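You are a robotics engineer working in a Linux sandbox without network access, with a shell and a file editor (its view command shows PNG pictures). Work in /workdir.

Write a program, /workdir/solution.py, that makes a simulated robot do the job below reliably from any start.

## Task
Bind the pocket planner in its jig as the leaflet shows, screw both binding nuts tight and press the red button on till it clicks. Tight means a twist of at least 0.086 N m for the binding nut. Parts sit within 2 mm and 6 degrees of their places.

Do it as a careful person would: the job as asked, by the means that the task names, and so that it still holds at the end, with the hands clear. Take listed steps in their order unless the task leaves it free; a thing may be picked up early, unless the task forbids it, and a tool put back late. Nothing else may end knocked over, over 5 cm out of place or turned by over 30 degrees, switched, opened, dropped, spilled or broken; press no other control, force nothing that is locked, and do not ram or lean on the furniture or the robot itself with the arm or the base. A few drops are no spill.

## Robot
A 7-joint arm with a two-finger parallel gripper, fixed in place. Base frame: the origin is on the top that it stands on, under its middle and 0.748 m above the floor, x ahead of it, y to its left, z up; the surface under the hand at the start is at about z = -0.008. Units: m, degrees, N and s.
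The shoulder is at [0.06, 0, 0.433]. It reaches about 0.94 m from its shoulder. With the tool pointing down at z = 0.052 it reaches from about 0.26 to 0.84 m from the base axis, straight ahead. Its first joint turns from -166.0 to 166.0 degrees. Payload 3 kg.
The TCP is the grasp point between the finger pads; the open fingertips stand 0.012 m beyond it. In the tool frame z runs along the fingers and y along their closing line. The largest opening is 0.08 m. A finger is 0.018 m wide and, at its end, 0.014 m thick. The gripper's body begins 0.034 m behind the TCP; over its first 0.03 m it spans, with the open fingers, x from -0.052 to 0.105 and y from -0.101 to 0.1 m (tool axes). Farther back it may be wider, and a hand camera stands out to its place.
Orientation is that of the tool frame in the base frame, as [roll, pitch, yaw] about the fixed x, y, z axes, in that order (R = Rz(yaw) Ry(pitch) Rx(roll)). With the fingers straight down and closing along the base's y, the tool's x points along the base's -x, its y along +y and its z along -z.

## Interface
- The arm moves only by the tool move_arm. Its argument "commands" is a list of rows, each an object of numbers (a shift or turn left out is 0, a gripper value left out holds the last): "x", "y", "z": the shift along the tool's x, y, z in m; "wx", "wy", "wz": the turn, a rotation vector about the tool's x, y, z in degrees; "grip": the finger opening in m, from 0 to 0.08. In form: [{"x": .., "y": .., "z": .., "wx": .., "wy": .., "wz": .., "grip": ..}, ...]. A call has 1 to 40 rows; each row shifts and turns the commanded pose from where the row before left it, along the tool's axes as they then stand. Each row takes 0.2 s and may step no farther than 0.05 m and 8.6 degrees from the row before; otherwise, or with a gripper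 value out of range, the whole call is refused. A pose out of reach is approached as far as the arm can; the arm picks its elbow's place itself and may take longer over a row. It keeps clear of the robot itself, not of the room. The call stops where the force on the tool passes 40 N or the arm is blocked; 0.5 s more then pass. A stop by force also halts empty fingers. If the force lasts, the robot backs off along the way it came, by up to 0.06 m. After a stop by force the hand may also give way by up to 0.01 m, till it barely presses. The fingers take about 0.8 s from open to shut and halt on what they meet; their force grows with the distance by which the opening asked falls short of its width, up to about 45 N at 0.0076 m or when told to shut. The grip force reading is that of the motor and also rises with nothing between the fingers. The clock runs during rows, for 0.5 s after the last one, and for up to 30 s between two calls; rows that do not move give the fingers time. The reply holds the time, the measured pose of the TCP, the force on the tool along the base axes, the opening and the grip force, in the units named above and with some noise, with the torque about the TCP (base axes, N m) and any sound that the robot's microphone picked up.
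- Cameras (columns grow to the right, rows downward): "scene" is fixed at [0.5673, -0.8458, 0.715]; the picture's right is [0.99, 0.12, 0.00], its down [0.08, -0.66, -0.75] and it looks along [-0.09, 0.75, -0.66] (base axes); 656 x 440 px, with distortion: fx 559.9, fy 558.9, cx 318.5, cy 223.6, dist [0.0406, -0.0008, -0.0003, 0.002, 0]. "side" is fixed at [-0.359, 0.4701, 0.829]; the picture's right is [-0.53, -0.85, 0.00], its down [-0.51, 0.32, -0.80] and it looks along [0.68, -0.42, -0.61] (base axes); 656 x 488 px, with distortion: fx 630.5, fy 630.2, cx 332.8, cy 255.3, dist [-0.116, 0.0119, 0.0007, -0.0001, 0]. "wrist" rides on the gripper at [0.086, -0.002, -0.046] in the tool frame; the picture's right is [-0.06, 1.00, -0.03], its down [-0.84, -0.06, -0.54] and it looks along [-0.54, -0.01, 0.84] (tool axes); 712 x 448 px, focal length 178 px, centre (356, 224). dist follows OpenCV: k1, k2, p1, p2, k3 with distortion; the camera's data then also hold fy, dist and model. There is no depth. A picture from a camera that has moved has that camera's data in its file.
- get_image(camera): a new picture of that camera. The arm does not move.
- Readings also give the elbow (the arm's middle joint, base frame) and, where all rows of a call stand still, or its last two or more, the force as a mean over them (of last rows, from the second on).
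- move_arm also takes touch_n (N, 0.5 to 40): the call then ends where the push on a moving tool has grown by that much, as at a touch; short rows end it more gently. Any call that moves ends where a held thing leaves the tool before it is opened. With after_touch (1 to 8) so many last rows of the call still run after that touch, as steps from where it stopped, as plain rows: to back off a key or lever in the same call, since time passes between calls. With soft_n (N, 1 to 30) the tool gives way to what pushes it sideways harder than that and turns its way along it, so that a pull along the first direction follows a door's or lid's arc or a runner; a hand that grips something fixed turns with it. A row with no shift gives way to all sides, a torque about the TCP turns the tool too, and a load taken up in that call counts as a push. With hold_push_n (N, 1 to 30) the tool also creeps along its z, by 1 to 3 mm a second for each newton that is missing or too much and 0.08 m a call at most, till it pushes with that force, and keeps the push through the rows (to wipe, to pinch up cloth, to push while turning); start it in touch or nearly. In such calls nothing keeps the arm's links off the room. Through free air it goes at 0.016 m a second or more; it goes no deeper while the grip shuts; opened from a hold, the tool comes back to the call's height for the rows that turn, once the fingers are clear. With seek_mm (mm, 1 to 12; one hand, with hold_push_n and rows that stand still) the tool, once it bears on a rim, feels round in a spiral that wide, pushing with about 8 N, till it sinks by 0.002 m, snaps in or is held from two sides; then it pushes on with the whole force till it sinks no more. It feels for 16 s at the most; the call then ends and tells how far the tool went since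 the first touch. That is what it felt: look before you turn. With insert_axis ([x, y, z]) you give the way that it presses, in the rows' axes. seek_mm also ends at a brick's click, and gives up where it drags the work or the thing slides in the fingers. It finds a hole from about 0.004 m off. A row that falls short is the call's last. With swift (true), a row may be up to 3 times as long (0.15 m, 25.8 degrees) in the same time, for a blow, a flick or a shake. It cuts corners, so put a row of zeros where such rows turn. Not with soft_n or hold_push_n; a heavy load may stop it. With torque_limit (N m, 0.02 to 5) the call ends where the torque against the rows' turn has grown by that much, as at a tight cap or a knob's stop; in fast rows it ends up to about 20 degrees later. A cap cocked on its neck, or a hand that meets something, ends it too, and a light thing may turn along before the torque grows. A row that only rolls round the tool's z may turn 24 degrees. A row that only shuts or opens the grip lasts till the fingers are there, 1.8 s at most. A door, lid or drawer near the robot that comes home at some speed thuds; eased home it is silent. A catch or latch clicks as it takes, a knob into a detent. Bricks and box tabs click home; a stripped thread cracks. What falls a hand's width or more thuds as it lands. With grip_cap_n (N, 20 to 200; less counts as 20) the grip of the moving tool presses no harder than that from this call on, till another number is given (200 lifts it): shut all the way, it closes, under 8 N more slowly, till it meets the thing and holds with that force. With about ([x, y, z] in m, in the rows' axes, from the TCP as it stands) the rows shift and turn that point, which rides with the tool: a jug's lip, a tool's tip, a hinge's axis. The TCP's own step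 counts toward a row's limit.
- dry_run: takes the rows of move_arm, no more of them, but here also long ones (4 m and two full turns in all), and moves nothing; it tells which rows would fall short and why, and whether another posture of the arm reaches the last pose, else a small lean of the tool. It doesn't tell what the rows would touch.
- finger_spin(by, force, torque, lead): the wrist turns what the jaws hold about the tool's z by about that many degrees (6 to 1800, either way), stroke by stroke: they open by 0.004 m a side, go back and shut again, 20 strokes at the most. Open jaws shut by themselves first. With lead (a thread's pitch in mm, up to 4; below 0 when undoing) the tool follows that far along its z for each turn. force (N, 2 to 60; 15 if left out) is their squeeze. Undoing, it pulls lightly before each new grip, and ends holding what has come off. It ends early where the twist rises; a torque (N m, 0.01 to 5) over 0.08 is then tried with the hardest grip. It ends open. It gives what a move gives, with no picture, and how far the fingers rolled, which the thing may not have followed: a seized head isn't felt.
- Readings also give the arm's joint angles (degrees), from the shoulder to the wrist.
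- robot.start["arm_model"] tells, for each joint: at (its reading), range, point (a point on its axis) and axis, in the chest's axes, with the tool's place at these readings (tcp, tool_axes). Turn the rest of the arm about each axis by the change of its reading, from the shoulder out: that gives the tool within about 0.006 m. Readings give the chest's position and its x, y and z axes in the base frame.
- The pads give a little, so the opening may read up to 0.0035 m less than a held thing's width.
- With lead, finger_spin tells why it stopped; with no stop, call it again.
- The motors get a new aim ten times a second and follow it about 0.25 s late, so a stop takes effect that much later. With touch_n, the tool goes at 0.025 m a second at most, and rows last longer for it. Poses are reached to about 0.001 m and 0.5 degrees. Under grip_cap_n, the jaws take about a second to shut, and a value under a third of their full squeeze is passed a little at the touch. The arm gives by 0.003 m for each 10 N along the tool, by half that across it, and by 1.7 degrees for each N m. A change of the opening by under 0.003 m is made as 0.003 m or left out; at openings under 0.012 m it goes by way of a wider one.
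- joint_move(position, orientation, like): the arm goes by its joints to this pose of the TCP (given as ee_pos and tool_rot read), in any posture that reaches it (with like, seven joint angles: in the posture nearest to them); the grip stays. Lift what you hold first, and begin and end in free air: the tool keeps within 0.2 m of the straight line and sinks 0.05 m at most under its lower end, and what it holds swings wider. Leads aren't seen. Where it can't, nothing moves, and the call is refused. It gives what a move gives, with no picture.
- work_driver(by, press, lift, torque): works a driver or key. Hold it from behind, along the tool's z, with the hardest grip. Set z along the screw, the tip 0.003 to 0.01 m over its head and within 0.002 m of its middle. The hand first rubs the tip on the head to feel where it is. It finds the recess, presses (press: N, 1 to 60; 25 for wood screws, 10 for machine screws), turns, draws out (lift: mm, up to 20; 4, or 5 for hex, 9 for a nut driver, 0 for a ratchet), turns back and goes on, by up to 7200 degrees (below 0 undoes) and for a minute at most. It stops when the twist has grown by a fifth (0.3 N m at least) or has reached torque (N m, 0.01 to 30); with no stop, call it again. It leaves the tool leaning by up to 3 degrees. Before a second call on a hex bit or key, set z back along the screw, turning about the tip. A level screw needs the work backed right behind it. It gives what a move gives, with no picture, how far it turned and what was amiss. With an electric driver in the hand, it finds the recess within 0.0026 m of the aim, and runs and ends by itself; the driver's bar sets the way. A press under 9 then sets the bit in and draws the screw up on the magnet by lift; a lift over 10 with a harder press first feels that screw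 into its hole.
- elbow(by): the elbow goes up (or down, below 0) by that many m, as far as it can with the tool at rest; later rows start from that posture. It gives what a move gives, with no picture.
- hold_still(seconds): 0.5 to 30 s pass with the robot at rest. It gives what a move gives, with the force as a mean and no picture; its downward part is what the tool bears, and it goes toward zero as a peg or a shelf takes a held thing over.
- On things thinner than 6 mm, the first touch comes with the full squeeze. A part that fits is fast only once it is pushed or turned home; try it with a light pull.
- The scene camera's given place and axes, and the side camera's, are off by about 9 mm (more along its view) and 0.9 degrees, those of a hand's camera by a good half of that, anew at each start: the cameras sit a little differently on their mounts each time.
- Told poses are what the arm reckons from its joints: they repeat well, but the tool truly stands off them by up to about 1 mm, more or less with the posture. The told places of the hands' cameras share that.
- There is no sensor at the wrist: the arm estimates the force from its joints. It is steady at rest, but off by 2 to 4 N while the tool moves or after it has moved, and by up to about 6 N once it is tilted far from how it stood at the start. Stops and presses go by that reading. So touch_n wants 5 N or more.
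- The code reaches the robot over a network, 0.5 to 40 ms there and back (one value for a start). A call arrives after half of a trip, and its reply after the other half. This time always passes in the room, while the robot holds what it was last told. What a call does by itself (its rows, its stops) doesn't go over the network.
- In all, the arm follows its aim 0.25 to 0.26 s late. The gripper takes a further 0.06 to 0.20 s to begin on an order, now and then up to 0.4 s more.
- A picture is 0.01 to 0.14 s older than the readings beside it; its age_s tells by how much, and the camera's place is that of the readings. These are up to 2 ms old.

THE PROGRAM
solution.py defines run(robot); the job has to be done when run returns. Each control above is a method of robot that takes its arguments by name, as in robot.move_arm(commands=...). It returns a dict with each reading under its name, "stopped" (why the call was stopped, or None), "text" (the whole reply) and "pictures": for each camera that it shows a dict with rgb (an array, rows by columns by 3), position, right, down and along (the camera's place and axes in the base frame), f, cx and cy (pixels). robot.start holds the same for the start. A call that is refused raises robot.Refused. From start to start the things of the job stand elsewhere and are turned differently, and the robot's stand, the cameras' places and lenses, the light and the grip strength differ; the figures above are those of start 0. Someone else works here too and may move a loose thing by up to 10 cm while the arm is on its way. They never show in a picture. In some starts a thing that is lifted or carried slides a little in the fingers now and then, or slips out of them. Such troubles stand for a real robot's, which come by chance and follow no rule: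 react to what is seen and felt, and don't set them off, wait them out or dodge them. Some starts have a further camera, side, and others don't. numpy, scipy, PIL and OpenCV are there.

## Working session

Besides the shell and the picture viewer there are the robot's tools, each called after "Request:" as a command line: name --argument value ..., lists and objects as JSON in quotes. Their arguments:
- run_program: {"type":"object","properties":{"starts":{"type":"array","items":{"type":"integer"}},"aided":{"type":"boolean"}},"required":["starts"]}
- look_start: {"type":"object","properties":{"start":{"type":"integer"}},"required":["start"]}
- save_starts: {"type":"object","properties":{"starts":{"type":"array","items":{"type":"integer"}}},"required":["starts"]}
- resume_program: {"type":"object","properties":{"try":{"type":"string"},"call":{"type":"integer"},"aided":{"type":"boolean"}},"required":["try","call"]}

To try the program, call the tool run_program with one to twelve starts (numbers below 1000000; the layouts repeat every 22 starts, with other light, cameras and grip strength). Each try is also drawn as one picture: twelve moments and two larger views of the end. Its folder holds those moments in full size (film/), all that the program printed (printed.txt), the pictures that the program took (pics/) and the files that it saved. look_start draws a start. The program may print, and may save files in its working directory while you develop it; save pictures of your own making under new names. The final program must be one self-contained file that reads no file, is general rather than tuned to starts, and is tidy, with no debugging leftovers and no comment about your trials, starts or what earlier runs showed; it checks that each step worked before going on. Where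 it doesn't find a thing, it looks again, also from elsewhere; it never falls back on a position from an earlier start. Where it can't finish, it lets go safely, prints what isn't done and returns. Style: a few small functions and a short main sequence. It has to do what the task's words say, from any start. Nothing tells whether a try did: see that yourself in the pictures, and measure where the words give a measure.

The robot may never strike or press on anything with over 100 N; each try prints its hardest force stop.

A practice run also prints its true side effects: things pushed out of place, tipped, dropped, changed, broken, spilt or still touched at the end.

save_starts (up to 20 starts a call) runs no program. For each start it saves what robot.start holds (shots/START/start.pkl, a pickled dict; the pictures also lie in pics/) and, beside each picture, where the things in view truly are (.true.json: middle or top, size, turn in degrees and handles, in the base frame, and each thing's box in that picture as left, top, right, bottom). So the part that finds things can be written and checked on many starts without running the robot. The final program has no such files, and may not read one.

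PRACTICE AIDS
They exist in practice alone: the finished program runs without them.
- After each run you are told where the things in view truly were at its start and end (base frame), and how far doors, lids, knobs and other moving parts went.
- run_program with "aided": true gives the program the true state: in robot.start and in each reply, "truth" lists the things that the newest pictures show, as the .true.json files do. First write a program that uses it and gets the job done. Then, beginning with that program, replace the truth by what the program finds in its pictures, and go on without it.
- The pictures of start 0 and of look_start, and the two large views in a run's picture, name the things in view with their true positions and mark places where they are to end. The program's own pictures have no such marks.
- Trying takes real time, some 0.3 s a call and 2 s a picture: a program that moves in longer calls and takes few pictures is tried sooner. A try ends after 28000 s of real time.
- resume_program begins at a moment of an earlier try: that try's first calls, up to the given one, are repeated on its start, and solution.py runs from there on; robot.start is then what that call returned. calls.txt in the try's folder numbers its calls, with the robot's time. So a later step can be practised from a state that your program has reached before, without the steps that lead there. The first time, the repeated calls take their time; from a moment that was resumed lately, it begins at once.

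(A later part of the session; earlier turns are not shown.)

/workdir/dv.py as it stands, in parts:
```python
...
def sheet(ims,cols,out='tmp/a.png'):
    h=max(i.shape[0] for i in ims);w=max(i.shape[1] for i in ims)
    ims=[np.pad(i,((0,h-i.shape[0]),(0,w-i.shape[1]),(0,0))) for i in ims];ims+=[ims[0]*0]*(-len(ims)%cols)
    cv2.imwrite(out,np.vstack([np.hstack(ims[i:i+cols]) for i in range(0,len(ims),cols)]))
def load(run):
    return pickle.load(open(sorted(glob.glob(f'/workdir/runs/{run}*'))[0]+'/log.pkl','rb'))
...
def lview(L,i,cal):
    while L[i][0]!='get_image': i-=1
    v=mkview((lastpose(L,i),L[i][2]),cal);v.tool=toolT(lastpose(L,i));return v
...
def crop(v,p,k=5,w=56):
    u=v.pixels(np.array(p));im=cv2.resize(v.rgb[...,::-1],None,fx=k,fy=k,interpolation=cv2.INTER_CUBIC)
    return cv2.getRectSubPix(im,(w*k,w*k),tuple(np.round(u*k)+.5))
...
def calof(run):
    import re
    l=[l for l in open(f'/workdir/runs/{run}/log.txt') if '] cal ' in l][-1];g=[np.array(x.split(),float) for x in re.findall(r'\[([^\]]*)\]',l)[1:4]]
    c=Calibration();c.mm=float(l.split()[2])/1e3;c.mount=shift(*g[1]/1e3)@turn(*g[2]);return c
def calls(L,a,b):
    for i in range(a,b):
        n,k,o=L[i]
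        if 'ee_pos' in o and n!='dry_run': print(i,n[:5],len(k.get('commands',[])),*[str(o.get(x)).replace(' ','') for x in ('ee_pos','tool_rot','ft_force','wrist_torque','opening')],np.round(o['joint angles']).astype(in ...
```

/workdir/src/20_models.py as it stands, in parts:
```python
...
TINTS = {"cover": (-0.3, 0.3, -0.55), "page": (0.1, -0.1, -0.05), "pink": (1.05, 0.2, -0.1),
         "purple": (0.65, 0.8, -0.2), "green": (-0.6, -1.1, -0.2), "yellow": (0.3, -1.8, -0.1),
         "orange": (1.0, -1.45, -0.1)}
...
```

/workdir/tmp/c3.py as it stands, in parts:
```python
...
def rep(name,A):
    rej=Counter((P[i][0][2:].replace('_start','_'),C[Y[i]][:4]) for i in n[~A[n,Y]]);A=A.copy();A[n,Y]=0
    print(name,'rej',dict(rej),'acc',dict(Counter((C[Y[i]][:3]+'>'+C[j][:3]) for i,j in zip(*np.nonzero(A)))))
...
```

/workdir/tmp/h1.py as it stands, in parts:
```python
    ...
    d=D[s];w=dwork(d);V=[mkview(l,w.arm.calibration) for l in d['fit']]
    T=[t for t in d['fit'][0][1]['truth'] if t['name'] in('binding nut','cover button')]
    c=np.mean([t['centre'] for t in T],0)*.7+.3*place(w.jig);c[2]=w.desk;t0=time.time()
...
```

```bash
cd /workdir && export PYTHONPATH=$PYTHONPATH:. && head -12 runs/039_start126/log.txt | cut -c1-260; python3 -c "
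from dv import *
L=load('039_start126');calls(L,1,16)
for i in range(8,14): print(i,L[i][0],{a:b for a,b in L[i][1].items() if a!='commands'},L[i][2]['text'][:300].replace('\n',' | '))
print([t for t in L[0][2]['truth'] if 'jig' in t['name']])
"
```

```text
[1] work 13
[9]     jig [-0.91 -1.44 -0.25 -0.19] 0.9909 0.9297
[14]    STOP move_arm stopped in row 9: the force on the tool changed by as much as was asked; the commanded pose now lies on the row's line, as far along as the tool got [1.3, -1.3, 2.8]
[26] cal 0.9933 [350.03 377.48  26.4 ] [-1.03 -1.05 -2.17] [ 0.88 -0.33 -0.49] [0.99 0.96 0.96 0.97 0.97 0.95 1.32 0.51 0.14 0.1  0.29 0.1 ]
[36] leaflet 218 (np.float64(2.0183656954363585), np.float64(31.661580223251455), array([-0.01, -0.12,  0.03]))
[36] read 0.16 0.46 [0 1 2 3 4]
[36] stock 13 [('cover', 96, 81, 0.21), ('cover', 92, 60, 0.23), ('page', 100, 100, 0.21), ('page', 99, 100, 0.21), ('page', 98, 100, 0.21), ('page', 96, 100, 0.15), ('page', 99, 100, 0.23), ('pink', 93, 100, 0.42), ('purple', 91, 100, 0.35), ('green', 90, 100
[36]     tray [ 3.   -0.49 -0.98] 1.024 0.7178 0.5381
[36]     tray [-0.32  0.93 -0.26] 1.012 0.8877 0.4734
[36]     tray [-175.78 -209.89  -77.61] 1.043 0.8394 0.7086
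[36] == back cover @2.6m cpu 0.5m
[39]     recognise 0 [(185, 0, 0)]
1 move_ 1 [0.4849,-0.0015,0.2988] [180.0,0.0,180.0] [-0.5,0.8,-0.6] [-0.08,0.04,0.03] 0.08 [  3  -8  -3 150  -1  38   0] 
2 joint 0 [0.4329,0.3185,0.4202] [-180.0,-9.8,-139.4] [2.4,0.4,1.1] [-0.21,0.19,-0.04] 0.08 [ 33  -4   8 122   0  71   0] 
3 move_ 2 [0.433,0.3193,0.4202] [-180.0,-9.8,-139.4] [1.7,0.6,0.4] [-0.12,0.36,0.05] 0.08 [ 33  -3   8 122   0  71   0] 
5 move_ 1 [0.433,0.3193,0.4202] [-180.0,-9.8,-139.4] [1.7,0.5,0.4] [-0.12,0.36,0.05] 0.08 [ 33  -3   8 122   0  71   0] 
6 joint 0 [0.3525,0.3879,0.2442] [-179.8,-20.2,-127.2] [1.9,1.0,1.1] [-0.12,0.32,-0.04] 0.08 [ 51  16   2 124  -1  60   1] 
7 move_ 2 [0.3523,0.3876,0.2444] [-179.9,-20.1,-127.2] [2.1,0.2,0.6] [-0.12,0.38,-0.2] 0.08 [ 51  16   2 125  -1  59   1] 
9 move_ 1 [0.3523,0.3877,0.244] [-179.9,-20.1,-127.2] [2.1,0.3,0.6] [-0.13,0.38,-0.2] 0.0 [ 51  16   2 125  -1  59   1] 
10 move_ 5 [0.3519,0.3858,0.1265] [-179.8,0.0,-127.1] [1.7,1.5,0.0] [-0.32,0.18,0.11] 0.0 [ 51  26   1 138  -2  16   2] 
11 move_ 8 [0.3519,0.3858,0.0965] [-179.8,0.0,-127.1] [1.2,0.3,1.4] [-0.03,0.11,0.11] 0.0 [ 52  31   1 137  -3  12   2] 
12 move_ 40 [0.3517,0.386,0.0482] [-179.8,0.0,-127.1] [2.1,3.4,0.1] [-0.58,0.26,0.16] 0.0 [ 52  39   0 133  -3   8   3] 
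13 move_ 40 [0.3518,0.386,0.0384] [-179.8,0.0,-127.1] [1.3,-1.3,2.8] [0.1,0.3,0.2] 0.0 [ 52  41   0 132  -3   7   3] stopped in row 9: the force on the tool changed by as much a
14 move_ 4 [0.3522,0.3855,0.0992] [-179.9,0.0,-127.1] [3.6,1.3,-0.6] [-0.13,0.36,0.05] 0.0 [ 51  31   1 137  -3  12   2] 
15 move_ 1 [0.3521,0.3855,0.099] [-179.9,0.0,-127.1] [3.7,1.3,-0.6] [-0.13,0.36,0.05] 0.08 [ 51  31   1 137  -3  12   2] 
8 get_image {'camera': 'wrist'} taken
9 move_arm {'grip_cap_n': 20} clock: 24.3 | ee_pos: [0.3523, 0.3877, 0.244] | tool_rot: [-179.9, -20.1, -127.2] | ft_force: [2.1, 0.3, 0.6] | mean force: [2.09, 0.24, 0.64] | wrist_torque: [-0.13, 0.38, -0.2] | opening: 0.0 | gripper_force: 0.0 | joint angles: [51.1, 16.1, 1.9, 124.6, -0.6, 59.3, 0.6] | elbow: [0.163, 0.1321, 0.7141] | joints allow
10 move_arm {} clock: 25.8 | ee_pos: [0.3519, 0.3858, 0.1265] | tool_rot: [-179.8, 0.0, -127.1] | ft_force: [1.7, 1.5, 0.0] | mean force: [1.64, 0.75, -0.53] | wrist_torque: [-0.32, 0.18, 0.11] | opening: 0.0 | gripper_force: 0.1 | joint angles: [51.4, 25.9, 1.2, 138.4, -2.5, 15.7, 1.9] | elbow: [0.1911, 0.167, 0.6811] | joints allow
11 move_arm {'touch_n': 12} clock: 27.9 | ee_pos: [0.3519, 0.3858, 0.0965] | tool_rot: [-179.8, 0.0, -127.1] | ft_force: [1.2, 0.3, 1.4] | mean force: [1.2, 0.35, 1.37] | wrist_torque: [-0.03, 0.11, 0.11] | opening: 0.0 | gripper_force: 0.1 | joint angles: [51.6, 31.1, 0.9, 136.7, -2.8, 12.3, 2.2] | elbow: [0.2041, 0.1841, 0.6608] | joints allow 
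12 move_arm {'touch_n': 5} clock: 36.4 | ee_pos: [0.3517, 0.386, 0.0482] | tool_rot: [-179.8, 0.0, -127.1] | ft_force: [2.1, 3.4, 0.1] | wrist_torque: [-0.58, 0.26, 0.16] | opening: 0.0 | gripper_force: 0.1 | joint angles: [52.0, 39.3, 0.4, 133.2, -3.2, 7.5, 2.6] | elbow: [0.2219, 0.208, 0.6249] | joints allow a turn about the tool's z of: [17
13 move_arm {'touch_n': 5} clock: 38.9 | ee_pos: [0.3518, 0.386, 0.0384] | tool_rot: [-179.8, 0.0, -127.1] | ft_force: [1.3, -1.3, 2.8] | wrist_torque: [0.1, 0.3, 0.2] | opening: 0.0 | gripper_force: 0.0 | joint angles: [52.1, 41.0, 0.3, 132.3, -3.2, 6.7, 2.6] | elbow: [0.2252, 0.2131, 0.6169] | joints allow a turn about the tool's z of: [170.
[{'name': 'binding jig', 'centre': [0.35, 0.378, 0.007], 'size': [0.12, 0.161, 0.033], 'yaw': 8.0, 'tilt': 0, 'foot_top_z': [-0.009, 0.024]}]
```

```bash
cd /workdir && awk '{n=substr($1,2)+0} /^\[/ && ((n>=415 && n<=420) || (n>=500 && n<=655) || (n>=2325&&n<=2370))' runs/039_start124/log.txt | grep -vE 'settle|tray|\] st |  jig |recognise' | sed 's/ @.*//; s/the force on the tool.*got//; s/  */ /g' | cut -c1-150
```

```text
[415] held [-0.05 -0.44 0.01 0.02 0.1 -0.16] 0.9239 0.7917
[415] down [ 0.34 0.1 0.25 -0.11 0.23 -0.18]
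[419] check [ 0.49 0.08 1.15 0.28 1.08 -0.03] 0.9754 0.75 [0.28 0.57] posts [-0.08 0.92 0.14] 0.7619 0.6173
[419] change 0.6031153
[419] == page block
[508] measure [-0.04 -0.39 -0.7 -0.37 0.03 0.03] 1 0.9722
[510] plan Grasp(spot=(0, 0, 0), width=56, side=-90, lean=0, roll=0) 2 r 0.379 tilt [8.57 3.17] z 16.19 
[516] hover [ 0.03 0.97 -0.05 -0.12 -0.24 0.08] 0.9918 0.8621
[520] STOP move_arm stopped in row 24: the held thing left the tool; the commanded pose is now the measured one [0.7, 1.7, -0.4]
[520] TROUBLE it slipped out of the fingers
[525] check [ 0.54 -0.29 -2.4 0.82 -0.26 -0.14] 1 0.7083 [0.09 0.37] posts [0.09 0.85 0.3 ] 0.6667 0.7792
[525] change 0.20063919
[525] == page block
[534] measure [ 0.23 0.02 -1.01 0.36 -0.61 0.14] 0.9918 0.7153
[536] plan Grasp(spot=(0, 0, 0), width=56, side=-90, lean=0, roll=0) 2 r 0.5017 tilt [0.28 0.55] z 33.14 
[542] hover [-0.26 -1.38 0.41 0.18 0.56 -0.4 ] 0.8934 0.3333
[548] held [-0.05 0.12 -0.67 -0.51 -0.33 0.03] 0.8632 0.434
[552] held [-0.12 -0.06 0.12 0.02 0.01 0.09] 0.8534 0.4528
[552] lined [ 0.05 0.1 0.09 0.14 -0.03 0. ]
[553] STOP move_arm stopped in row 5: [1.0, 2.2, 0.3]
[553] lower left 32.45 height 44.12
[560] held [0.33 0.06 0.18 0. 0.05 0.02] 0.8609 0.434
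[560] lined [0.2 0.41 0.36 0.04 0.11 0.03]
[561] STOP move_arm stopped in row 4: [-1.2, 1.9, 2.4]
[561] lower left 32.74 height 44.43
[565] held [-0.16 0.14 -0.52 0.16 0.01 -0.01] 0.8966 0.5094
[565] lined [ 0.05 -0.29 -0.75 0.2 0.13 -0.02]
[566] STOP move_arm stopped in row 7: [0.1, 1.1, 1.3]
[566] lower left 28 height 39.42
[571] held [-0.2 0.02 0.43 0. -0.04 0.07] 0.8707 0.4528
[571] lined [ 0.09 -0.02 0.28 -0.2 -0.11 0.1 ]
[572] STOP move_arm stopped in row 5: [0.4, 0.5, 1.7]
[572] lower left 32.55 height 44.33
[576] held [ 0.11 -0.1 -0.16 0.35 0.23 -0.02] 0.8707 0.5094
[576] lined [0.02 0.09 0.32 0.15 0.12 0.02]
[577] STOP move_arm stopped in row 8: [-1.9, 1.2, 1.3]
[577] lower left 28.88 height 39.6
[581] held [ 0.12 -0.17 0.18 0.07 0.28 0.04] 0.8879 0.4717
[581] lined [ 0.25 -0.27 0.39 0.22 0.4 0.08]
[582] STOP move_arm stopped in row 4: [0.1, 0.8, -0.6]
[582] lower left 32.22 height 43.59
[588] held [ 0.16 0.2 -0.06 0.09 -0. 0. ] 0.8803 0.5094
[588] lined [-0.26 0.33 0.33 0.31 0. 0.12]
[589] STOP move_arm stopped in row 5: [-1.1, 0.7, 3.4]
[589] lower left 33.21 height 44.39
[593] held [-0.11 0.01 0.04 -0.12 -0.01 0.02] 0.8966 0.4906
[593] lined [ 0.15 -0.17 -0.23 -0.21 -0.21 0.12]
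[594] STOP move_arm stopped in row 4: [-0.7, 0.7, 1.7]
[594] lower left 32.67 height 44.54
[599] held [-0.08 -0.07 0.2 0.2 -0.25 0.02] 0.8966 0.4906
[599] lined [ 0.21 0.03 0.17 -0.01 -0.47 0.07]
[600] STOP move_arm stopped in row 7: [0.1, 0.2, 0.1]
[600] lower left 28.31 height 39.77
[604] held [-0.02 0.16 -0.2 0.15 0.09 -0.1 ] 0.8707 0.566
[604] lined [-0.13 -0.34 0.18 -0.06 0.13 -0.01]
[605] STOP move_arm stopped in row 4: [1.0, 1.4, 1.9]
[605] lower left 32.52 height 43.68
[610] held [ 0.19 -0.11 0.26 0.06 0.09 -0.01] 0.8509 0.566
[610] lined [ 0.12 -0.06 0.33 0.4 0.22 0.24]
[611] STOP move_arm stopped in row 4: [0.1, 1.6, 0.4]
[611] lower left 32.76 height 44.5
[617] held [-0.14 0.27 -0.28 0.03 -0.13 0.04] 0.9138 0.5472
[617] lined [-0.02 0.37 -0.25 -0.08 -0.02 0.24]
[618] lower left -0.9294 height 7.757
[619] held [ 0.03 -0.19 0.25 0.08 0.14 -0.1 ] 0.8522 0.5094
[619] down [-0.59 -1. -0.43 0. 0.13 0.15]
[623] check [-0.41 -0.09 -1.09 1.34 0.77 0.47] 0.9836 0.7083 [0.14 0.43] posts [-0.61 0.98 -0.17] 0.8378 0.7375
[623] change 0.13952552
[623] == page block
[632] measure [-0.34 0.48 -0.66 -0.1 0.13 0.05] 1 0.9931
[634] plan Grasp(spot=(0, -42, 0), width=56, side=-90, lean=0, roll=-8) -1 r 0.4487 tilt [19.86 -2.96] z 12.58 ROUGH
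[640] hover [-0.44 -0.22 0.36 -0.27 -0.29 0.09] 0.9931 0.9074
[642] STOP move_arm stopped in row 11: [0.2, 0.5, 1.5]
[644] TROUBLE the fingers missed the page block
[651] check [-0.37 -0.06 -1.3 1.77 0.39 0.49] 1 0.7292 [0.02 0.29] posts [-0.46 0.86 0. ] 0.7368 0.6234
[651] change 0.28355733
[651] == purple divider
[2326] lower left -0.02212 height 24.94
[2327] held [-0.12 -0.11 0.19 -0.09 0.77 -0.05] 0.914 0.8125
[2327] down [-0.15 -0.84 1.52 -0.15 0.68 -0.06]
[2331] check [ 0.07 -0.61 -1.12 -1.75 -0.27 0.13] 0.9754 0.7917 [0.38 0.71] posts [-0.01 0.86 -0.31] 0.6957 0.6552
[2331] change 1.647214
[2331] == page block
[2341] plan Grasp(spot=(0, -23, 0), width=56, side=90, lean=20, roll=0) 2 r 0.2732 tilt [0.43 0.18] z 19.27 
[2347] hover [ 0.09 -0.38 -0.1 0.38 0.08 0.04] 1 1
[2351] DROP [-141.89 12.22 96.3 ]
[2351] TROUBLE dropped
[2358] check [ 0.13 -0.78 -4.78 -2.37 -0.19 0.01] 0.9918 0.5417 [0.64 0.71] posts [-0.17 0.93 -0.46] 0.5909 0.7143
[2358] change 0.3356406
[2362] STOP move_arm stopped in row 34: [-0.6, 1.0, 1.1]
[2365] STOP move_arm stopped in row 5: [-1.0, -0.7, 0.8]
[2366] tamp -8.042
[2366] == orange divider
```

```bash
cd /workdir && export PYTHONPATH=$PYTHONPATH:. && python3 -c "
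from dv import *
L=load('039_start124');ims=[]
for i in (418,524,650,2330,2357,346):
    while L[i][0]!='get_image': i-=1
    ims.append(L[i][2]['pictures']['wrist']['rgb'][40:300,200:520,::-1])
sheet(ims,3)
"; grep -h " tamp " runs/03[0-9]_start*/log.txt | awk '{printf "%.1f ",$3}'; echo; grep -h " proud " runs/03[689]_start*/log.txt | awk '$3<2{printf "%.1f ",$3}'
```

```text
-0.1 -0.3 -0.1 -0.3 -0.4 -0.4 -0.4 -0.2 -0.3 -1.1 0.1 0.4 -0.2 -0.3 1.3 0.2 -0.3 -0.3 0.0 4.1 4.4 4.3 4.4 -0.4 -0.4 1.1 1.2 5.3 5.1 5.2 5.2 -0.1 0.3 -0.1 0.3 -0.5 -0.1 0.2 0.2 0.1 0.2 -0.1 -0.4 -0.5 -0.1 -0.1 -3.0 -0.2 -0.2 -0.2 -0.2 0.3 0.6 -0.4 0.0 -0.1 1.2 0.3 -0.3 0.0 -0.2 0.1 0.1 0.0 0.5 -0.3 -0.1 -0.1 -0.6 -0.1 -0.4 -0.5 -0.8 -0.5 -3.9 -8.0 -8.2 -0.1 0.6 -0.5 -0.1 
0.3 0.4 0.3 0.5 0.7 0.4 0.2 0.5 0.6 0.6 0.2 0.8 0.5 0.4 0.4 -0.2 0.1 0.4 0.4 0.2 0.2 0.4 0.4 0.6 0.5 0.5 0.2 0.4 0.5 0.4 0.4 0.4 0.4 0.3 0.5 0.1 0.0 0.5 0.5 0.3 0.2 0.2 0.2 0.1 0.2 -0.0 0.2 0.3 0.4 0.4 0.5 0.1 0.3 0.6 
```

View /workdir/tmp/a.png

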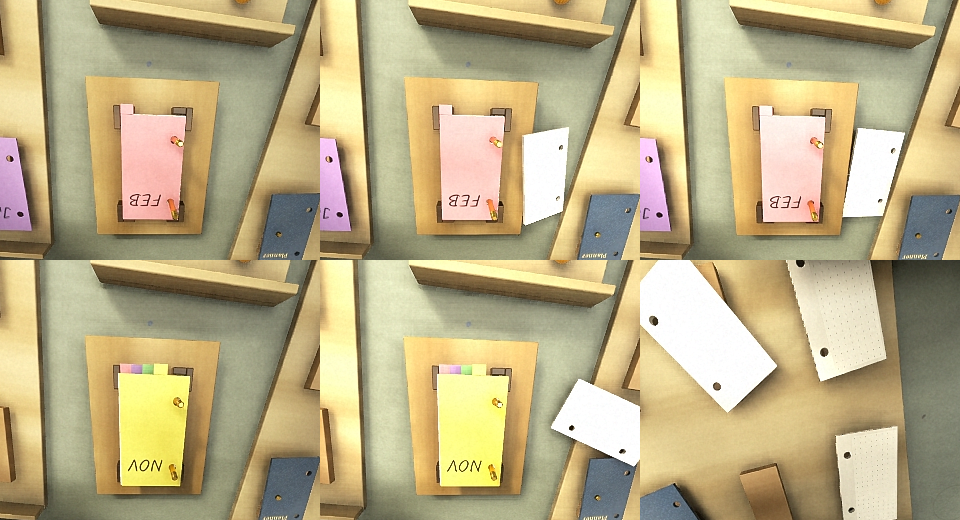

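```bash
cd /workdir && cat tmp/c1.py; ls tmp/c*.py; cat tmp/c2.py 2>/dev/null | head -30; cat replay.py
```

```text
from dv import *
from multiprocessing import Pool
cv2.setNumThreads(0)
def one(r):
    try: L=load(r);c=calof(r);i0=logidx(r,'stock')[0]
    except Exception as e: return []
    I=[k for k in range(len(L)) if L[k][0]=='get_image'];over=[k for k in I if k<i0][-3:];R=[];name=None;jobs=[(k,None,'over') for k in over]
    for l in open(f'runs/{r}/log.txt'):
        if '] == ' in l: name=l.split('== ')[1].split(' @')[0].strip()
        for key in 'recognise','check':
            if f'  {key} ' in l and l[0]=='[': jobs.append((max(k for k in I if k<int(l[1:l.index(']')])),name,key))
    for k,name,kind in jobs:
        v=lview(L,k,c);T=[t for t in L[k][2].get('truth') or [] if t['name'].split()[-1] in('cover','block','divider')]
        for t in T:
            d=norm((t['centre']-place(v.tool))[:2])
            if name not in (None,t['name']) or t['tilt']>25 or (name and d>.1): continue
            if any(o is not t and norm(np.subtract(o['centre'],t['centre'])[:2])<.04 and o['foot_top_z'][0]>t['foot_top_z'][0] for o in T): continue
            p=shift(*t['centre'][:2],t['foot_top_z'][0] if 'back' in t['name'] else t['centre'][2])@turn(z=t['yaw']);tint,pa=sheet_tint(v,p)
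            if pa<9: R.append((r,k,kind,'cover' if 'cover' in t['name'] else t['name'].split()[0],tint,pa))
    return R
if __name__=='__main__':
    runs=[os.path.basename(os.path.dirname(f)) for f in sorted(glob.glob('runs/0[23]*/log.pkl')) if f[5:8]>='027']
    R=sum(Pool(2,maxtasksperchild=1).map(one,runs,1),[]);pickle.dump(R,open('tmp/tints.pkl','wb'));print(len(runs),len({r[0] for r in R}),len(R))
tmp/c1.py
tmp/c2.py
tmp/c3.py
from dv import *
R=pickle.load(open('tmp/tints.pkl','rb'))
im=np.full((900,1300,3),255,np.uint8);C=dict(cover=(120,40,0),page=(150,150,150),pink=(180,105,255),purple=(200,0,130),green=(0,160,0),yellow=(0,200,220),orange=(0,100,255))
for r,k,kind,c,t,pa in R:
    cv2.circle(im,(int(330+t[0]*200),int(250-t[1]*200)),3 if t[2]>-.01 else 1,C[c],1 if t[2]>-.01 else -1)
    cv2.circle(im,(int(1280+t[2]*450),int(250-t[1]*200)),1,C[c],-1)
cv2.line(im,(330,0),(330,900),0);cv2.line(im,(0,250),(1300,250),0);cv2.imwrite('tmp/a.png',im)
print({c:np.percentile([x[5] for x in R if x[3]==c and x[2]!='over'],[50,99,100]).round(2) for c in C})
"""replay.py RUN... : re-run the run's own solution.py against its log; dumps states to tmp/S_RUN.pkl"""
import sys,pickle,numpy as np,cv2,copy as cp
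from multiprocessing import Pool
cv2.setNumThreads(0)
def one(run):
    src=open(f'runs/{run}/solution.py').read();src=src[:src.index('# ---- drop bench' if '# ---- drop bench' in src else '# ---- development logging')]
    G={'say':lambda *a:0,'err':lambda a,b:np.zeros(6),'print':lambda *a:0,'__name__':'x'};exec(src,G)
    L=pickle.load(open(f'runs/{run}/log.pkl','rb'));n=[1];S=[]
    T=[(int(l[1:l.index(']')]),l) for l in open(f'runs/{run}/log.txt') if l[0]=='[']
    D=[i for i,l in T if 'DROP' in l];NO={i for i,l in T if 'recognise' in l and '[]' in l};RF=[i for i,l in T if 'Refused swing' in l]
    class R:
        start=L[0][2]
        class Refused(Exception): pass
        def __getattr__(s,name):
            def f(**k):
                if name=='joint_move' and n[0] in RF: RF.remove(n[0]);raise R.Refused()
                assert L[n[0]][0]==name,(n,name);n[0]+=1;return L[n[0]-1][2]
            return f
    W,St=G['Workplace'],G['Stacker'];carry=W.carry
    def c(s,goal):
        d=[i for i in D if n[0]<i<=n[0]+2 and any('grip' in r for j in range(n[0],i) for r in L[j][1].get('commands',[]))]
        if d:
            n[0]=d[0];s.arm.reply=L[d[0]-1][2];s.arm.aim=s.arm.pose;raise G['Trouble']('dropped')
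        carry(s,goal)
    W.carry=c
    def snap(s,kind,sheet,**k):
        w=s.work;S.append(dict(i=n[0],kind=kind,name=sheet.name,colour=sheet.colour,mm=w.mm,mount=w.arm.calibration.mount,blocked=list(s.blocked),dragged=[(tuple(d[0]),*d[1:]) for d in s.dragged],
          w={a:cp.deepcopy(getattr(w,a)) for a in ('jig','leaflet','tints','loose','seat','stack','fitted')},trays=[p for _,p in w.trays],**k))
    rec,mea=St.recognise,St.measure
    def r(s,view,sheet,expected):
        p=None if n[0] in NO else rec(s,view,sheet,expected)
        snap(s,'rec',sheet,pose=p,expected=expected,pic=({k:s.arm.reply[k] for k in('ee_pos','tool_rot','opening')},L[n[0]-1][2]));return p
    def m(s,view,sheet,pose):
        p=mea(s,view,sheet,pose);p is None or snap(s,'pose',sheet,pose=p);return p
    St.recognise,St.measure=r,m
    try: G['run'](R())
    except Exception as e: print(run,repr(e)[:100])
    pickle.dump(S,open(f'tmp/S_{run}.pkl','wb'));return run,n[0],len(L),len(S)
if __name__=='__main__':
    for r in Pool(2,maxtasksperchild=1).imap(one,sys.argv[1:]): print(r)
```

```bash
cd /workdir && export PYTHONPATH=$PYTHONPATH:. && cat tmp/c3.py; time python3 tmp/c1.py && python3 tmp/c2.py; df -h . | tail -1
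```

```text
from dv import *
from collections import Counter
R=pickle.load(open('tmp/tints.pkl','rb'));rng=np.random.default_rng(0);C=list(TINTS);N=np.array([TINTS[c] for c in C]);P=[]
for r in sorted({x[0] for x in R}):
    X=[x for x in R if x[0]==r];O={c:[x[4] for x in X if x[2]=='over' and x[3]==c and x[5]<.2] for c in C}
    if not all(O.values()): continue
    for _ in range(3):
        K=np.array([np.mean(O[c],0) if c in('page','cover') else O[c][rng.integers(len(O[c]))] for c in C])
        P+=[(r,K,x[4],C.index(x[3])) for x in X if x[2]!='over']
K=np.array([p[1] for p in P]);T=np.array([p[2] for p in P])[:,None];Y=np.array([p[3] for p in P]);n=np.arange(len(P))
def rep(name,A):
    rej=Counter((P[i][0][2:].replace('_start','_'),C[Y[i]][:4]) for i in n[~A[n,Y]]);A=A.copy();A[n,Y]=0
    print(name,'rej',dict(rej),'acc',dict(Counter((C[Y[i]][:3]+'>'+C[j][:3]) for i,j in zip(*np.nonzero(A)))))
print(len(P))
g=norm(K-T,axis=2);rep('now',g<=1.2*g.min(1,keepdims=True))
for w in (1,1,1),(1,.5,1),(1,.35,1):
  for mix in 0,.3:
    g=norm((K*(1-mix)+mix*N-T)*w,axis=2)
    for sl,cl in (.15,0),(.15,.25):
        rep(f'{w} {mix} {sl} {cl}',g<=g.min(1,keepdims=True)+sl+cl*(T[...,2]>-.015))
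77 73 4917
{'cover': array([0.04, 0.09, 0.12]), 'page': array([0.02, 0.09, 0.24]), 'pink': array([0.03, 0.09, 0.13]), 'purple': array([0.03, 0.05, 0.05]), 'green': array([0.02, 0.05, 0.05]), 'yellow': array([0.03, 0.14, 0.19]), 'orange': array([0.04, 0.08, 0.1 ])}
/dev/vda        252G   22G   60G  27% /
real	0m16.096s
user	0m18.273s
sys	0m7.549s
```

View /workdir/tmp/a.png

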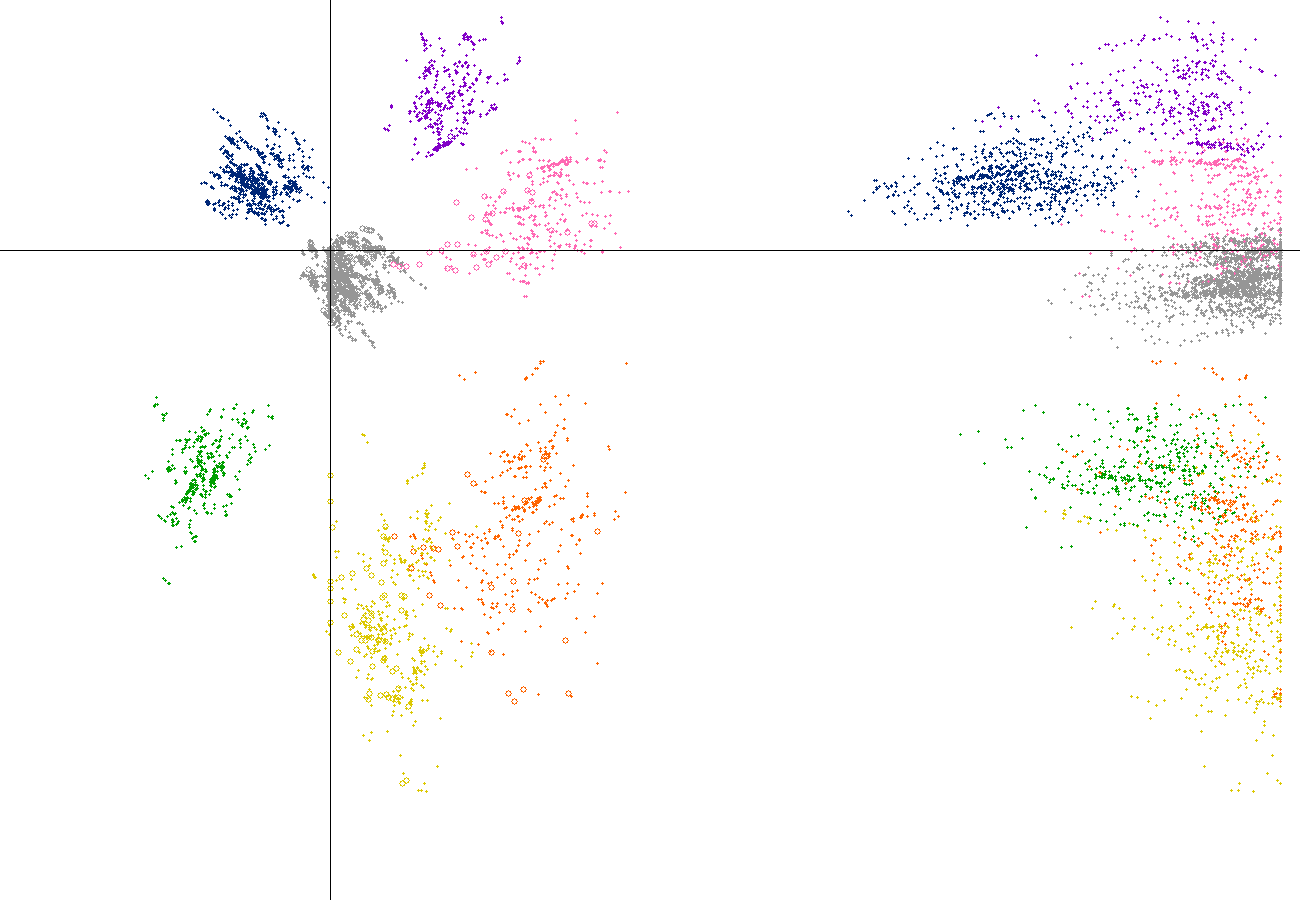

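```bash
cd /workdir && export PYTHONPATH=$PYTHONPATH:. && sed '/^g=norm(K-T/,$d' tmp/c3.py > tmp/c4.py && cat >> tmp/c4.py <<'E'
M=K*.65+.35*N
g=norm((M-T)*[1,.6,1],axis=2);rep('now',g<=g.min(1,keepdims=True)+.15+.3*(T[...,2]>-.015))
def pale(M,e):
    s=np.stack([M[...,0],0*M[...,0],M[...,1]],-1);s=np.minimum(s-s.max(-1,keepdims=True)+e,0)
    return np.stack([s[...,0]-s[...,1],s[...,2]-s[...,1],M[...,2]],-1)
clip=(T[...,2]>-.015)
for E in .6,.9:
  for cost in 0,.15,.3:
    for sl in .15,:
        g=np.min([norm((pale(M,e*clip[...,None])-T)*[1,.6,1],axis=2)+cost*e for e in np.arange(0,E+.01,.15)],0)
        rep(f'{E} {cost} {sl}',g<=g.min(1,keepdims=True)+sl)
E
python3 tmp/c4.py
```

```text
7305
now rej {} acc {'pag>cov': 3, 'yel>ora': 136, 'pin>pag': 28, 'pin>pur': 40, 'ora>yel': 23, 'yel>pag': 3, 'yel>gre': 6, 'pin>ora': 1, 'pur>pin': 5}
0.6 0 0.15 rej {} acc {'pag>gre': 23, 'pag>cov': 3, 'yel>ora': 151, 'pag>pur': 250, 'pin>pag': 12, 'pin>pur': 12, 'ora>yel': 11, 'pag>pin': 158, 'pur>pin': 5}
0.6 0.15 0.15 rej {} acc {'pag>cov': 3, 'yel>ora': 140, 'pin>pag': 12, 'pin>pur': 20, 'ora>yel': 13, 'pag>pur': 54, 'pag>pin': 153, 'pur>pin': 5}
0.6 0.3 0.15 rej {} acc {'pag>cov': 3, 'yel>ora': 136, 'pin>pag': 15, 'pin>pur': 21, 'ora>yel': 14, 'pag>pin': 106, 'pur>pin': 5}
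0.9 0 0.15 rej {} acc {'pag>pin': 368, 'pag>pur': 344, 'pag>gre': 247, 'pag>cov': 3, 'yel>ora': 151, 'pin>pag': 12, 'pin>pur': 12, 'ora>yel': 11, 'pur>pin': 5}
0.9 0.15 0.15 rej {} acc {'pag>cov': 3, 'yel>ora': 142, 'pin>pag': 12, 'pin>pur': 20, 'ora>yel': 13, 'pag>pur': 54, 'pag>pin': 162, 'pur>pin': 5}
0.9 0.3 0.15 rej {} acc {'pag>cov': 3, 'yel>ora': 138, 'pin>pag': 15, 'pin>pur': 21, 'ora>yel': 14, 'pag>pin': 106, 'pur>pin': 5}
```

```bash
cd /workdir && export PYTHONPATH=$PYTHONPATH:. && cat > tmp/c5.py <<'E'
from dv import *
R=pickle.load(open('tmp/tints.pkl','rb'));C=list(TINTS);out=[]
for r in sorted({x[0] for x in R}):
    O={c:[x[4] for x in R if x[0]==r and x[2]=='over' and x[3]==c and x[5]<.2] for c in C}
    for a,b in product(C,C):
        if a<b and O[a] and O[b]:
            f=lambda t,c:norm(t-TINTS[c])**2
            out.append(min((f(p,b)+f(q,a)-f(p,a)-f(q,b),r,a,b,str(p),str(q)) for p in O[a] for q in O[b]))
for o in sorted(out)[:8]: print(o)
E
python3 tmp/c5.py
```

```text
(np.float64(0.2369353346526626), '037_start104', 'orange', 'yellow', '[ 0.322 -1.432  0.001]', '[ 0.001 -1.127  0.002]')
(np.float64(0.5081114500761034), '037_start88', 'orange', 'yellow', '[ 0.418 -1.509  0.001]', '[ 0.208 -1.816  0.001]')
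(np.float64(0.5460586006811354), '039_start124', 'pink', 'purple', '[ 0.316 -0.073  0.   ]', '[ 0.526  0.505 -0.103]')
(np.float64(0.5584676050784767), '039_start124', 'page', 'pink', '[ 0.001 -0.003  0.001]', '[ 0.316 -0.073  0.   ]')
(np.float64(0.5739920258522033), '035_start13', 'orange', 'yellow', '[ 0.523 -1.665 -0.037]', '[ 0.241 -1.921 -0.283]')
(np.float64(0.5844149947166445), '031_start13', 'orange', 'yellow', '[ 0.506 -1.63  -0.086]', '[ 0.243 -1.939 -0.27 ]')
(np.float64(0.662706819176674), '039_start126', 'pink', 'purple', '[ 0.683  0.404 -0.166]', '[ 0.307  0.715 -0.112]')
(np.float64(0.6962154102511704), '036_start87', 'cover', 'page', '[-0.009  0.311 -0.388]', '[ 0.019 -0.046  0.001]')
```

```bash
cd /workdir && export PYTHONPATH=$PYTHONPATH:. && cat ed.py; f(){ awk -v a=$2 -v b=$3 '{n=substr($1,2)+0} /^\[/ && n>=a && n<=b' runs/$1/log.txt | grep -vE 'settle|tray|\] st |STATE|recognise|as much as' | sed 's/ @.*//; s/  */ /g' | cut -c1-130; }; f 039_start123 940 1130 | grep -v fitting; echo; f 039_start134 925 1010 | grep -v fitting
```

```text
def cut(s,a,b,new):
    i=s.index(a);j=s.index(b,i) if b else len(s);return s[:i]+new+s[j:]
def rep(s,a,b):
    assert s.count(a)==1,(s.count(a),a);return s.replace(a,b)
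class F:
    def __init__(s,n):
        import glob;s.p=glob.glob(f'/workdir/src/{n}*')[0];s.t=open(s.p).read()
    def cut(s,a,b,new): s.t=cut(s.t,a,b,new);open(s.p,'w').write(s.t)
    def rep(s,a,b): s.t=rep(s.t,a,b);open(s.p,'w').write(s.t)
[943] measure [ 0.19 0.22 -1.11 -1.58 -0.52 0.06] 0.9153 0.75
[945] plan Grasp(spot=(0, 0, 0), width=56, side=-90, lean=0, roll=0) 2 r 0.3803 tilt [ 5.35 -3.99] z 22.05 
[951] hover [-0.26 -0.98 0.36 0.18 1.3 -0. ] 0.959 0.8182
[957] held [-0.06 1.18 -0.68 0.11 -0.33 -0.03] 0.906 0.7174
[957] jig [-0.44 -0.41 0. 0.03] 1 0.8
[960] STOP move_arm stopped in row 3: the held thing left the tool; the commanded pose is now the measured one [0.2, 0.4, -0.7]
[960] TROUBLE it slipped out of the fingers
[967] jig [ 0.46 0.15 0. -0.02] 0.9894 0
[967] check [-1.18 0.39 2.26 -0.7 3.17 -0.07] 0.9836 0.4583 [0.02 0.84] posts [-0.22 0.04 -0.67] 0.3 0.7857
[967] change 2.5163715
[975] tamp -0.7635
[978] jig [-0.16 0.22 0. -0.02] 1 0
[978] sits [1.68 2.02 5.29] 0.4 0.4127
[978] == binding nut
[987] found [446.56 83.04 -0.82] 0 7.728
[989] plan 3 90 0 1.388e-14
[996] floor True 0.1207
[1001] goal -90 0
[1002] DROP [-15.12 -55.26 70.9 ]
[1002] TROUBLE dropped
[1010] jig [-0.03 -0.12 0. -0.02] 0.9947 0
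[1010] sits [1.82 1.97 4.84] 0.3667 0.4667
[1010] == binding nut
[1025] found [421.51 132.01 -11.01] 0 -2.463
[1027] plan 3 105 0 -4
[1034] floor True 2.411
[1039] goal -90 8.538e-07
[1041] held [-3.27 -0.02 13.69] [ 0.9 -0.37 13.65] 0.7 0.7458
[1041] jig [ 0.03 -0.34 0. 0. ] 0.9892 0.5
[1044] mount -0.3131 [-0.1, 0.0, -0.1] [-0.69 0.76 2.54 0.3 -0.2 0.12]
[1046] mount -0.002989 [-0.4, 0.1, -0.2] [ 0.73 -0.35 2.84 0. 0.2 -0.38]
[1048] mount 0.001977 [0.3, 0.0, -0.6] [ 0.51 -0.63 2.84 -0.3 -0.1 0.22]
[1050] held [ 0.9 -0.02 13.69] [ 0.42 -0.48 13.69] 0.45 0.7995
[1050] jig [-0.1 0.11 0. 0.04] 0.9891 0.4
[1055] mount -0.2124 [0.5, -0.5, 0.1] [-0.53 0.14 2.64 0.2 0.1 0.22]
[1057] mount 0.1075 [-0.4, -1.1, -0.8] [ 0.81 -0.67 2.94 -0.2 -0.1 -0.28]
[1059] mount -0.1069 [-0.3, -0.5, -0.2] [-0.89 0.77 2.74 0.2 0.1 0.22]
[1061] held [ 0.9 -0.02 13.69] [ 0.78 0.37 13.71] 0.5 0.7886
[1061] jig [ 0.02 -0.04 0. -0.01] 0.9837 0
[1064] mount 0.003643 [0.0, -0.3, 0.6] [-0.39 0.1 2.84 -0.2 -0.2 -0.28]
[1066] mount -0.001427 [-1.1, 0.3, 0.2] [0.01 0.07 2.84 0.2 0.1 0.22]
[1068] mount 0.1075 [-1.4, 0.0, -0.1] [ 0.5 -0.17 2.94 -0. -0.1 -0.08]
[1070] held [ 0.9 -0.02 13.69] [ 1.2 -0.34 13.66] 0.55 0.8055
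[1070] jig [ 0.01 -0.06 0. -0.06] 0.9891 0.3
[1072] mount 0.002059 [-0.3, 0.0, -0.7] [-0.42 0.03 2.84 -0. -0.1 -0.08]
[1074] mount 0.1075 [-0.1, -0.4, -0.3] [ 0.27 -0.22 2.94 -0. -0.1 -0.08]
[1076] mount -0.2139 [0.5, -0.3, -0.4] [-0.22 -0.08 2.64 -0.1 0.2 0.22]
[1078] held [ 0.9 -0.02 13.69] [ 0.52 0.3 13.68] 0.55 0.8366
[1078] jig [ 0.05 -0.02 0. 0.05] 0.9892 0.35
[1078] TROUBLE the binding nut does not go on
[1091] jig [0.1 0.46 0. 0.02] 1 0
[1091] sits [1.01 3.08 4.4 ] 0.4 0.4035
[1091] == binding nut
[1100] found [422.28 133.29 -11.22] 0 -2.668
[1102] plan 3 105 0 -4
[1109] floor True 2.217
[1114] goal -90 0
[1116] held [-4.35 -0.03 14.21] [-0.81 -0.16 14.16] 0.4762 0.7138
[1116] jig [-0.03 -0.33 0. 0.01] 0.9892 0.8
[1122] mount -0.06485 [-0.7, 0.3, -0.5] [ 0.07 -0.68 2.77 0.3 0.2 0.27]
[1124] mount 0.236 [-0.3, 0.0, -0.5] [-0.01 1.03 3.07 -0.1 0. -0.23]
[1126] mount 0.1306 [-0.4, 1.0, -0.7] [-0.12 -0.46 2.97 -0.1 0. -0.23]
[1128] held [-4.35 -0.03 14.21] [-1.72 0.26 14.2 ] 0.5 0.8337
[1128] jig [-0.13 0.03 0. -0.03] 0.9892 0.3
[1130] mount 0.0251 [-0.5, -0.5, -0.5] [-0.18 -0.57 2.87 -0.1 -0. 0.27]

[925] floor False -0
[929] STOP move_arm stopped in row 2: the held thing left the tool; the commanded pose is now the measured one [0.6, 0.5, 0.1]
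[929] TROUBLE it slipped out of the fingers
[937] jig [-0.19 0.14 0. -0.01] 0.9893 0
[937] sits [ 1.95 -0.44 2.46] 0.3333 0.2297
[937] == binding nut
[946] found [370.26 205.64 -6.74] 0 -2.374
[948] plan 3 270 0 -4
[958] floor True 2.041
[963] goal 270 0
[965] held [-4.24 -0.01 14.02] [-3.23 2.55 14.02] 0.3448 0.5228
[965] jig [-0.33 -1.24 0. 0.08] 0.9286 1
[968] mount 2.584 [0.0, 0.0, 1.1] [ 0.39 -0.34 5.89 0.2 -0.2 -0.09]
[973] jig [ 0.3 1.16 0. -0.15] 0.867 0
[973] sits [ 1.91 -2.53 1.66] 0.5 0.3286
[973] == binding nut
```

```bash
cd /workdir && export PYTHONPATH=$PYTHONPATH:. && cat > tmp/u3.py <<'E'
from dv import *
ims=[]
for r,I,nm,near in (('039_start123',(1024,1019,1040),'binding nut',(.42,.13)),('039_start134',(945,941,964,972),'binding nut',(.37,.205)),('039_start127',(1060,1070,1100),'cover button',(.48,-.13))):
    L=load(r);c=calof(r)
    for i in I:
        while L[i][0]!='get_image': i-=1
        T=[t for t in L[i][2]['truth'] if t['name']==nm]
        if not T: print(r,i,'none');continue
        t=min(T,key=lambda t:norm(np.subtract(t['centre'][:2],near)));print(r,i,t['centre'],t['tilt'],t['foot_top_z'])
        ims.append(crop(lview(L,i,c),t['centre'],4,60))
sheet(ims,5)
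E
python3 tmp/u3.py; grep fitting runs/039_start123/log.txt | awk '$1=="[1025]"||$1=="[1018]"' | cut -c1-110;  grep fitting runs/039_start134/log.txt | awk '$1=="[946]"'| cut -c1-110; grep "fitting red" runs/039_start127/log.txt | tail -8| cut -c1-110
```

```text
039_start123 1024 [0.421, 0.132, -0.004] 180 [-0.009, 0.001]
039_start123 1016 [0.421, 0.132, -0.004] 180 [-0.009, 0.001]
039_start123 1040 [0.512, 0.084, 0.004] 0 [-0.001, 0.009]
039_start134 945 [0.369, 0.206, 0.004] 152 [-0.007, 0.015]
039_start134 936 [0.369, 0.206, 0.004] 152 [-0.007, 0.015]
039_start134 964 [0.463, 0.066, 0.098] 152 [0.087, 0.109]
039_start134 972 [0.452, 0.078, 0.069] 90 [0.057, 0.081]
039_start127 1057 [0.484, -0.134, 0.001] 89 [-0.01, 0.012]
039_start127 1070 [0.484, -0.134, 0.001] 89 [-0.01, 0.012]
039_start127 1100 [0.484, -0.134, 0.001] 89 [-0.01, 0.012]
[1025]     fitting brass [421.51 132.01 -11.01] 0 0.9792 0.9103 0.9103 0
[1025]     fitting brass [513.29  84.45  -1.3 ] 0 0.9344 0.919 0.919 0
[1025]     fitting red [556.4   97.56  -1.92] 0 0.8667 0.8389 0.8389 0
[1025]     fitting brass [496.28 197.14   7.46] 0 0.3585 0.6067 0.7117 114.8
[946]     fitting red [346.28 167.13   2.52] 0 0.8873 0.9234 0.9234 0
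[946]     fitting brass [370.26 205.64  -6.74] 0 0.7292 0.8535 0.8535 0
[878]     fitting red [ 419.26 -199.51   -6.97] 0 0.9028 0.8529 0.8529 0
[878]     fitting red [ 421.81 -179.96   15.78] 0 0.5616 0.6131 0.7334 -150.8
[912]     fitting red [ 419.38 -199.67   -6.49] 0 0.8493 0.8625 0.8625 0
[912]     fitting red [ 427.66 -181.07   16.94] 0 0.5068 0.6578 0.7425 -169.9
[939]     fitting red [ 419.37 -200.05   -7.08] 0 0.8649 0.8667 0.8667 0
[939]     fitting red [ 426.38 -186.86   16.56] 180 0.4859 0.6534 0.8249 31.82
[994]     fitting red [ 418.63 -199.54   -6.55] 0 0.6769 0.8904 0.8292 151.9
[1028]     fitting red [ 484.73 -133.64    6.2 ] 180 0.4758 0.7081 0.8313 -143.2
```

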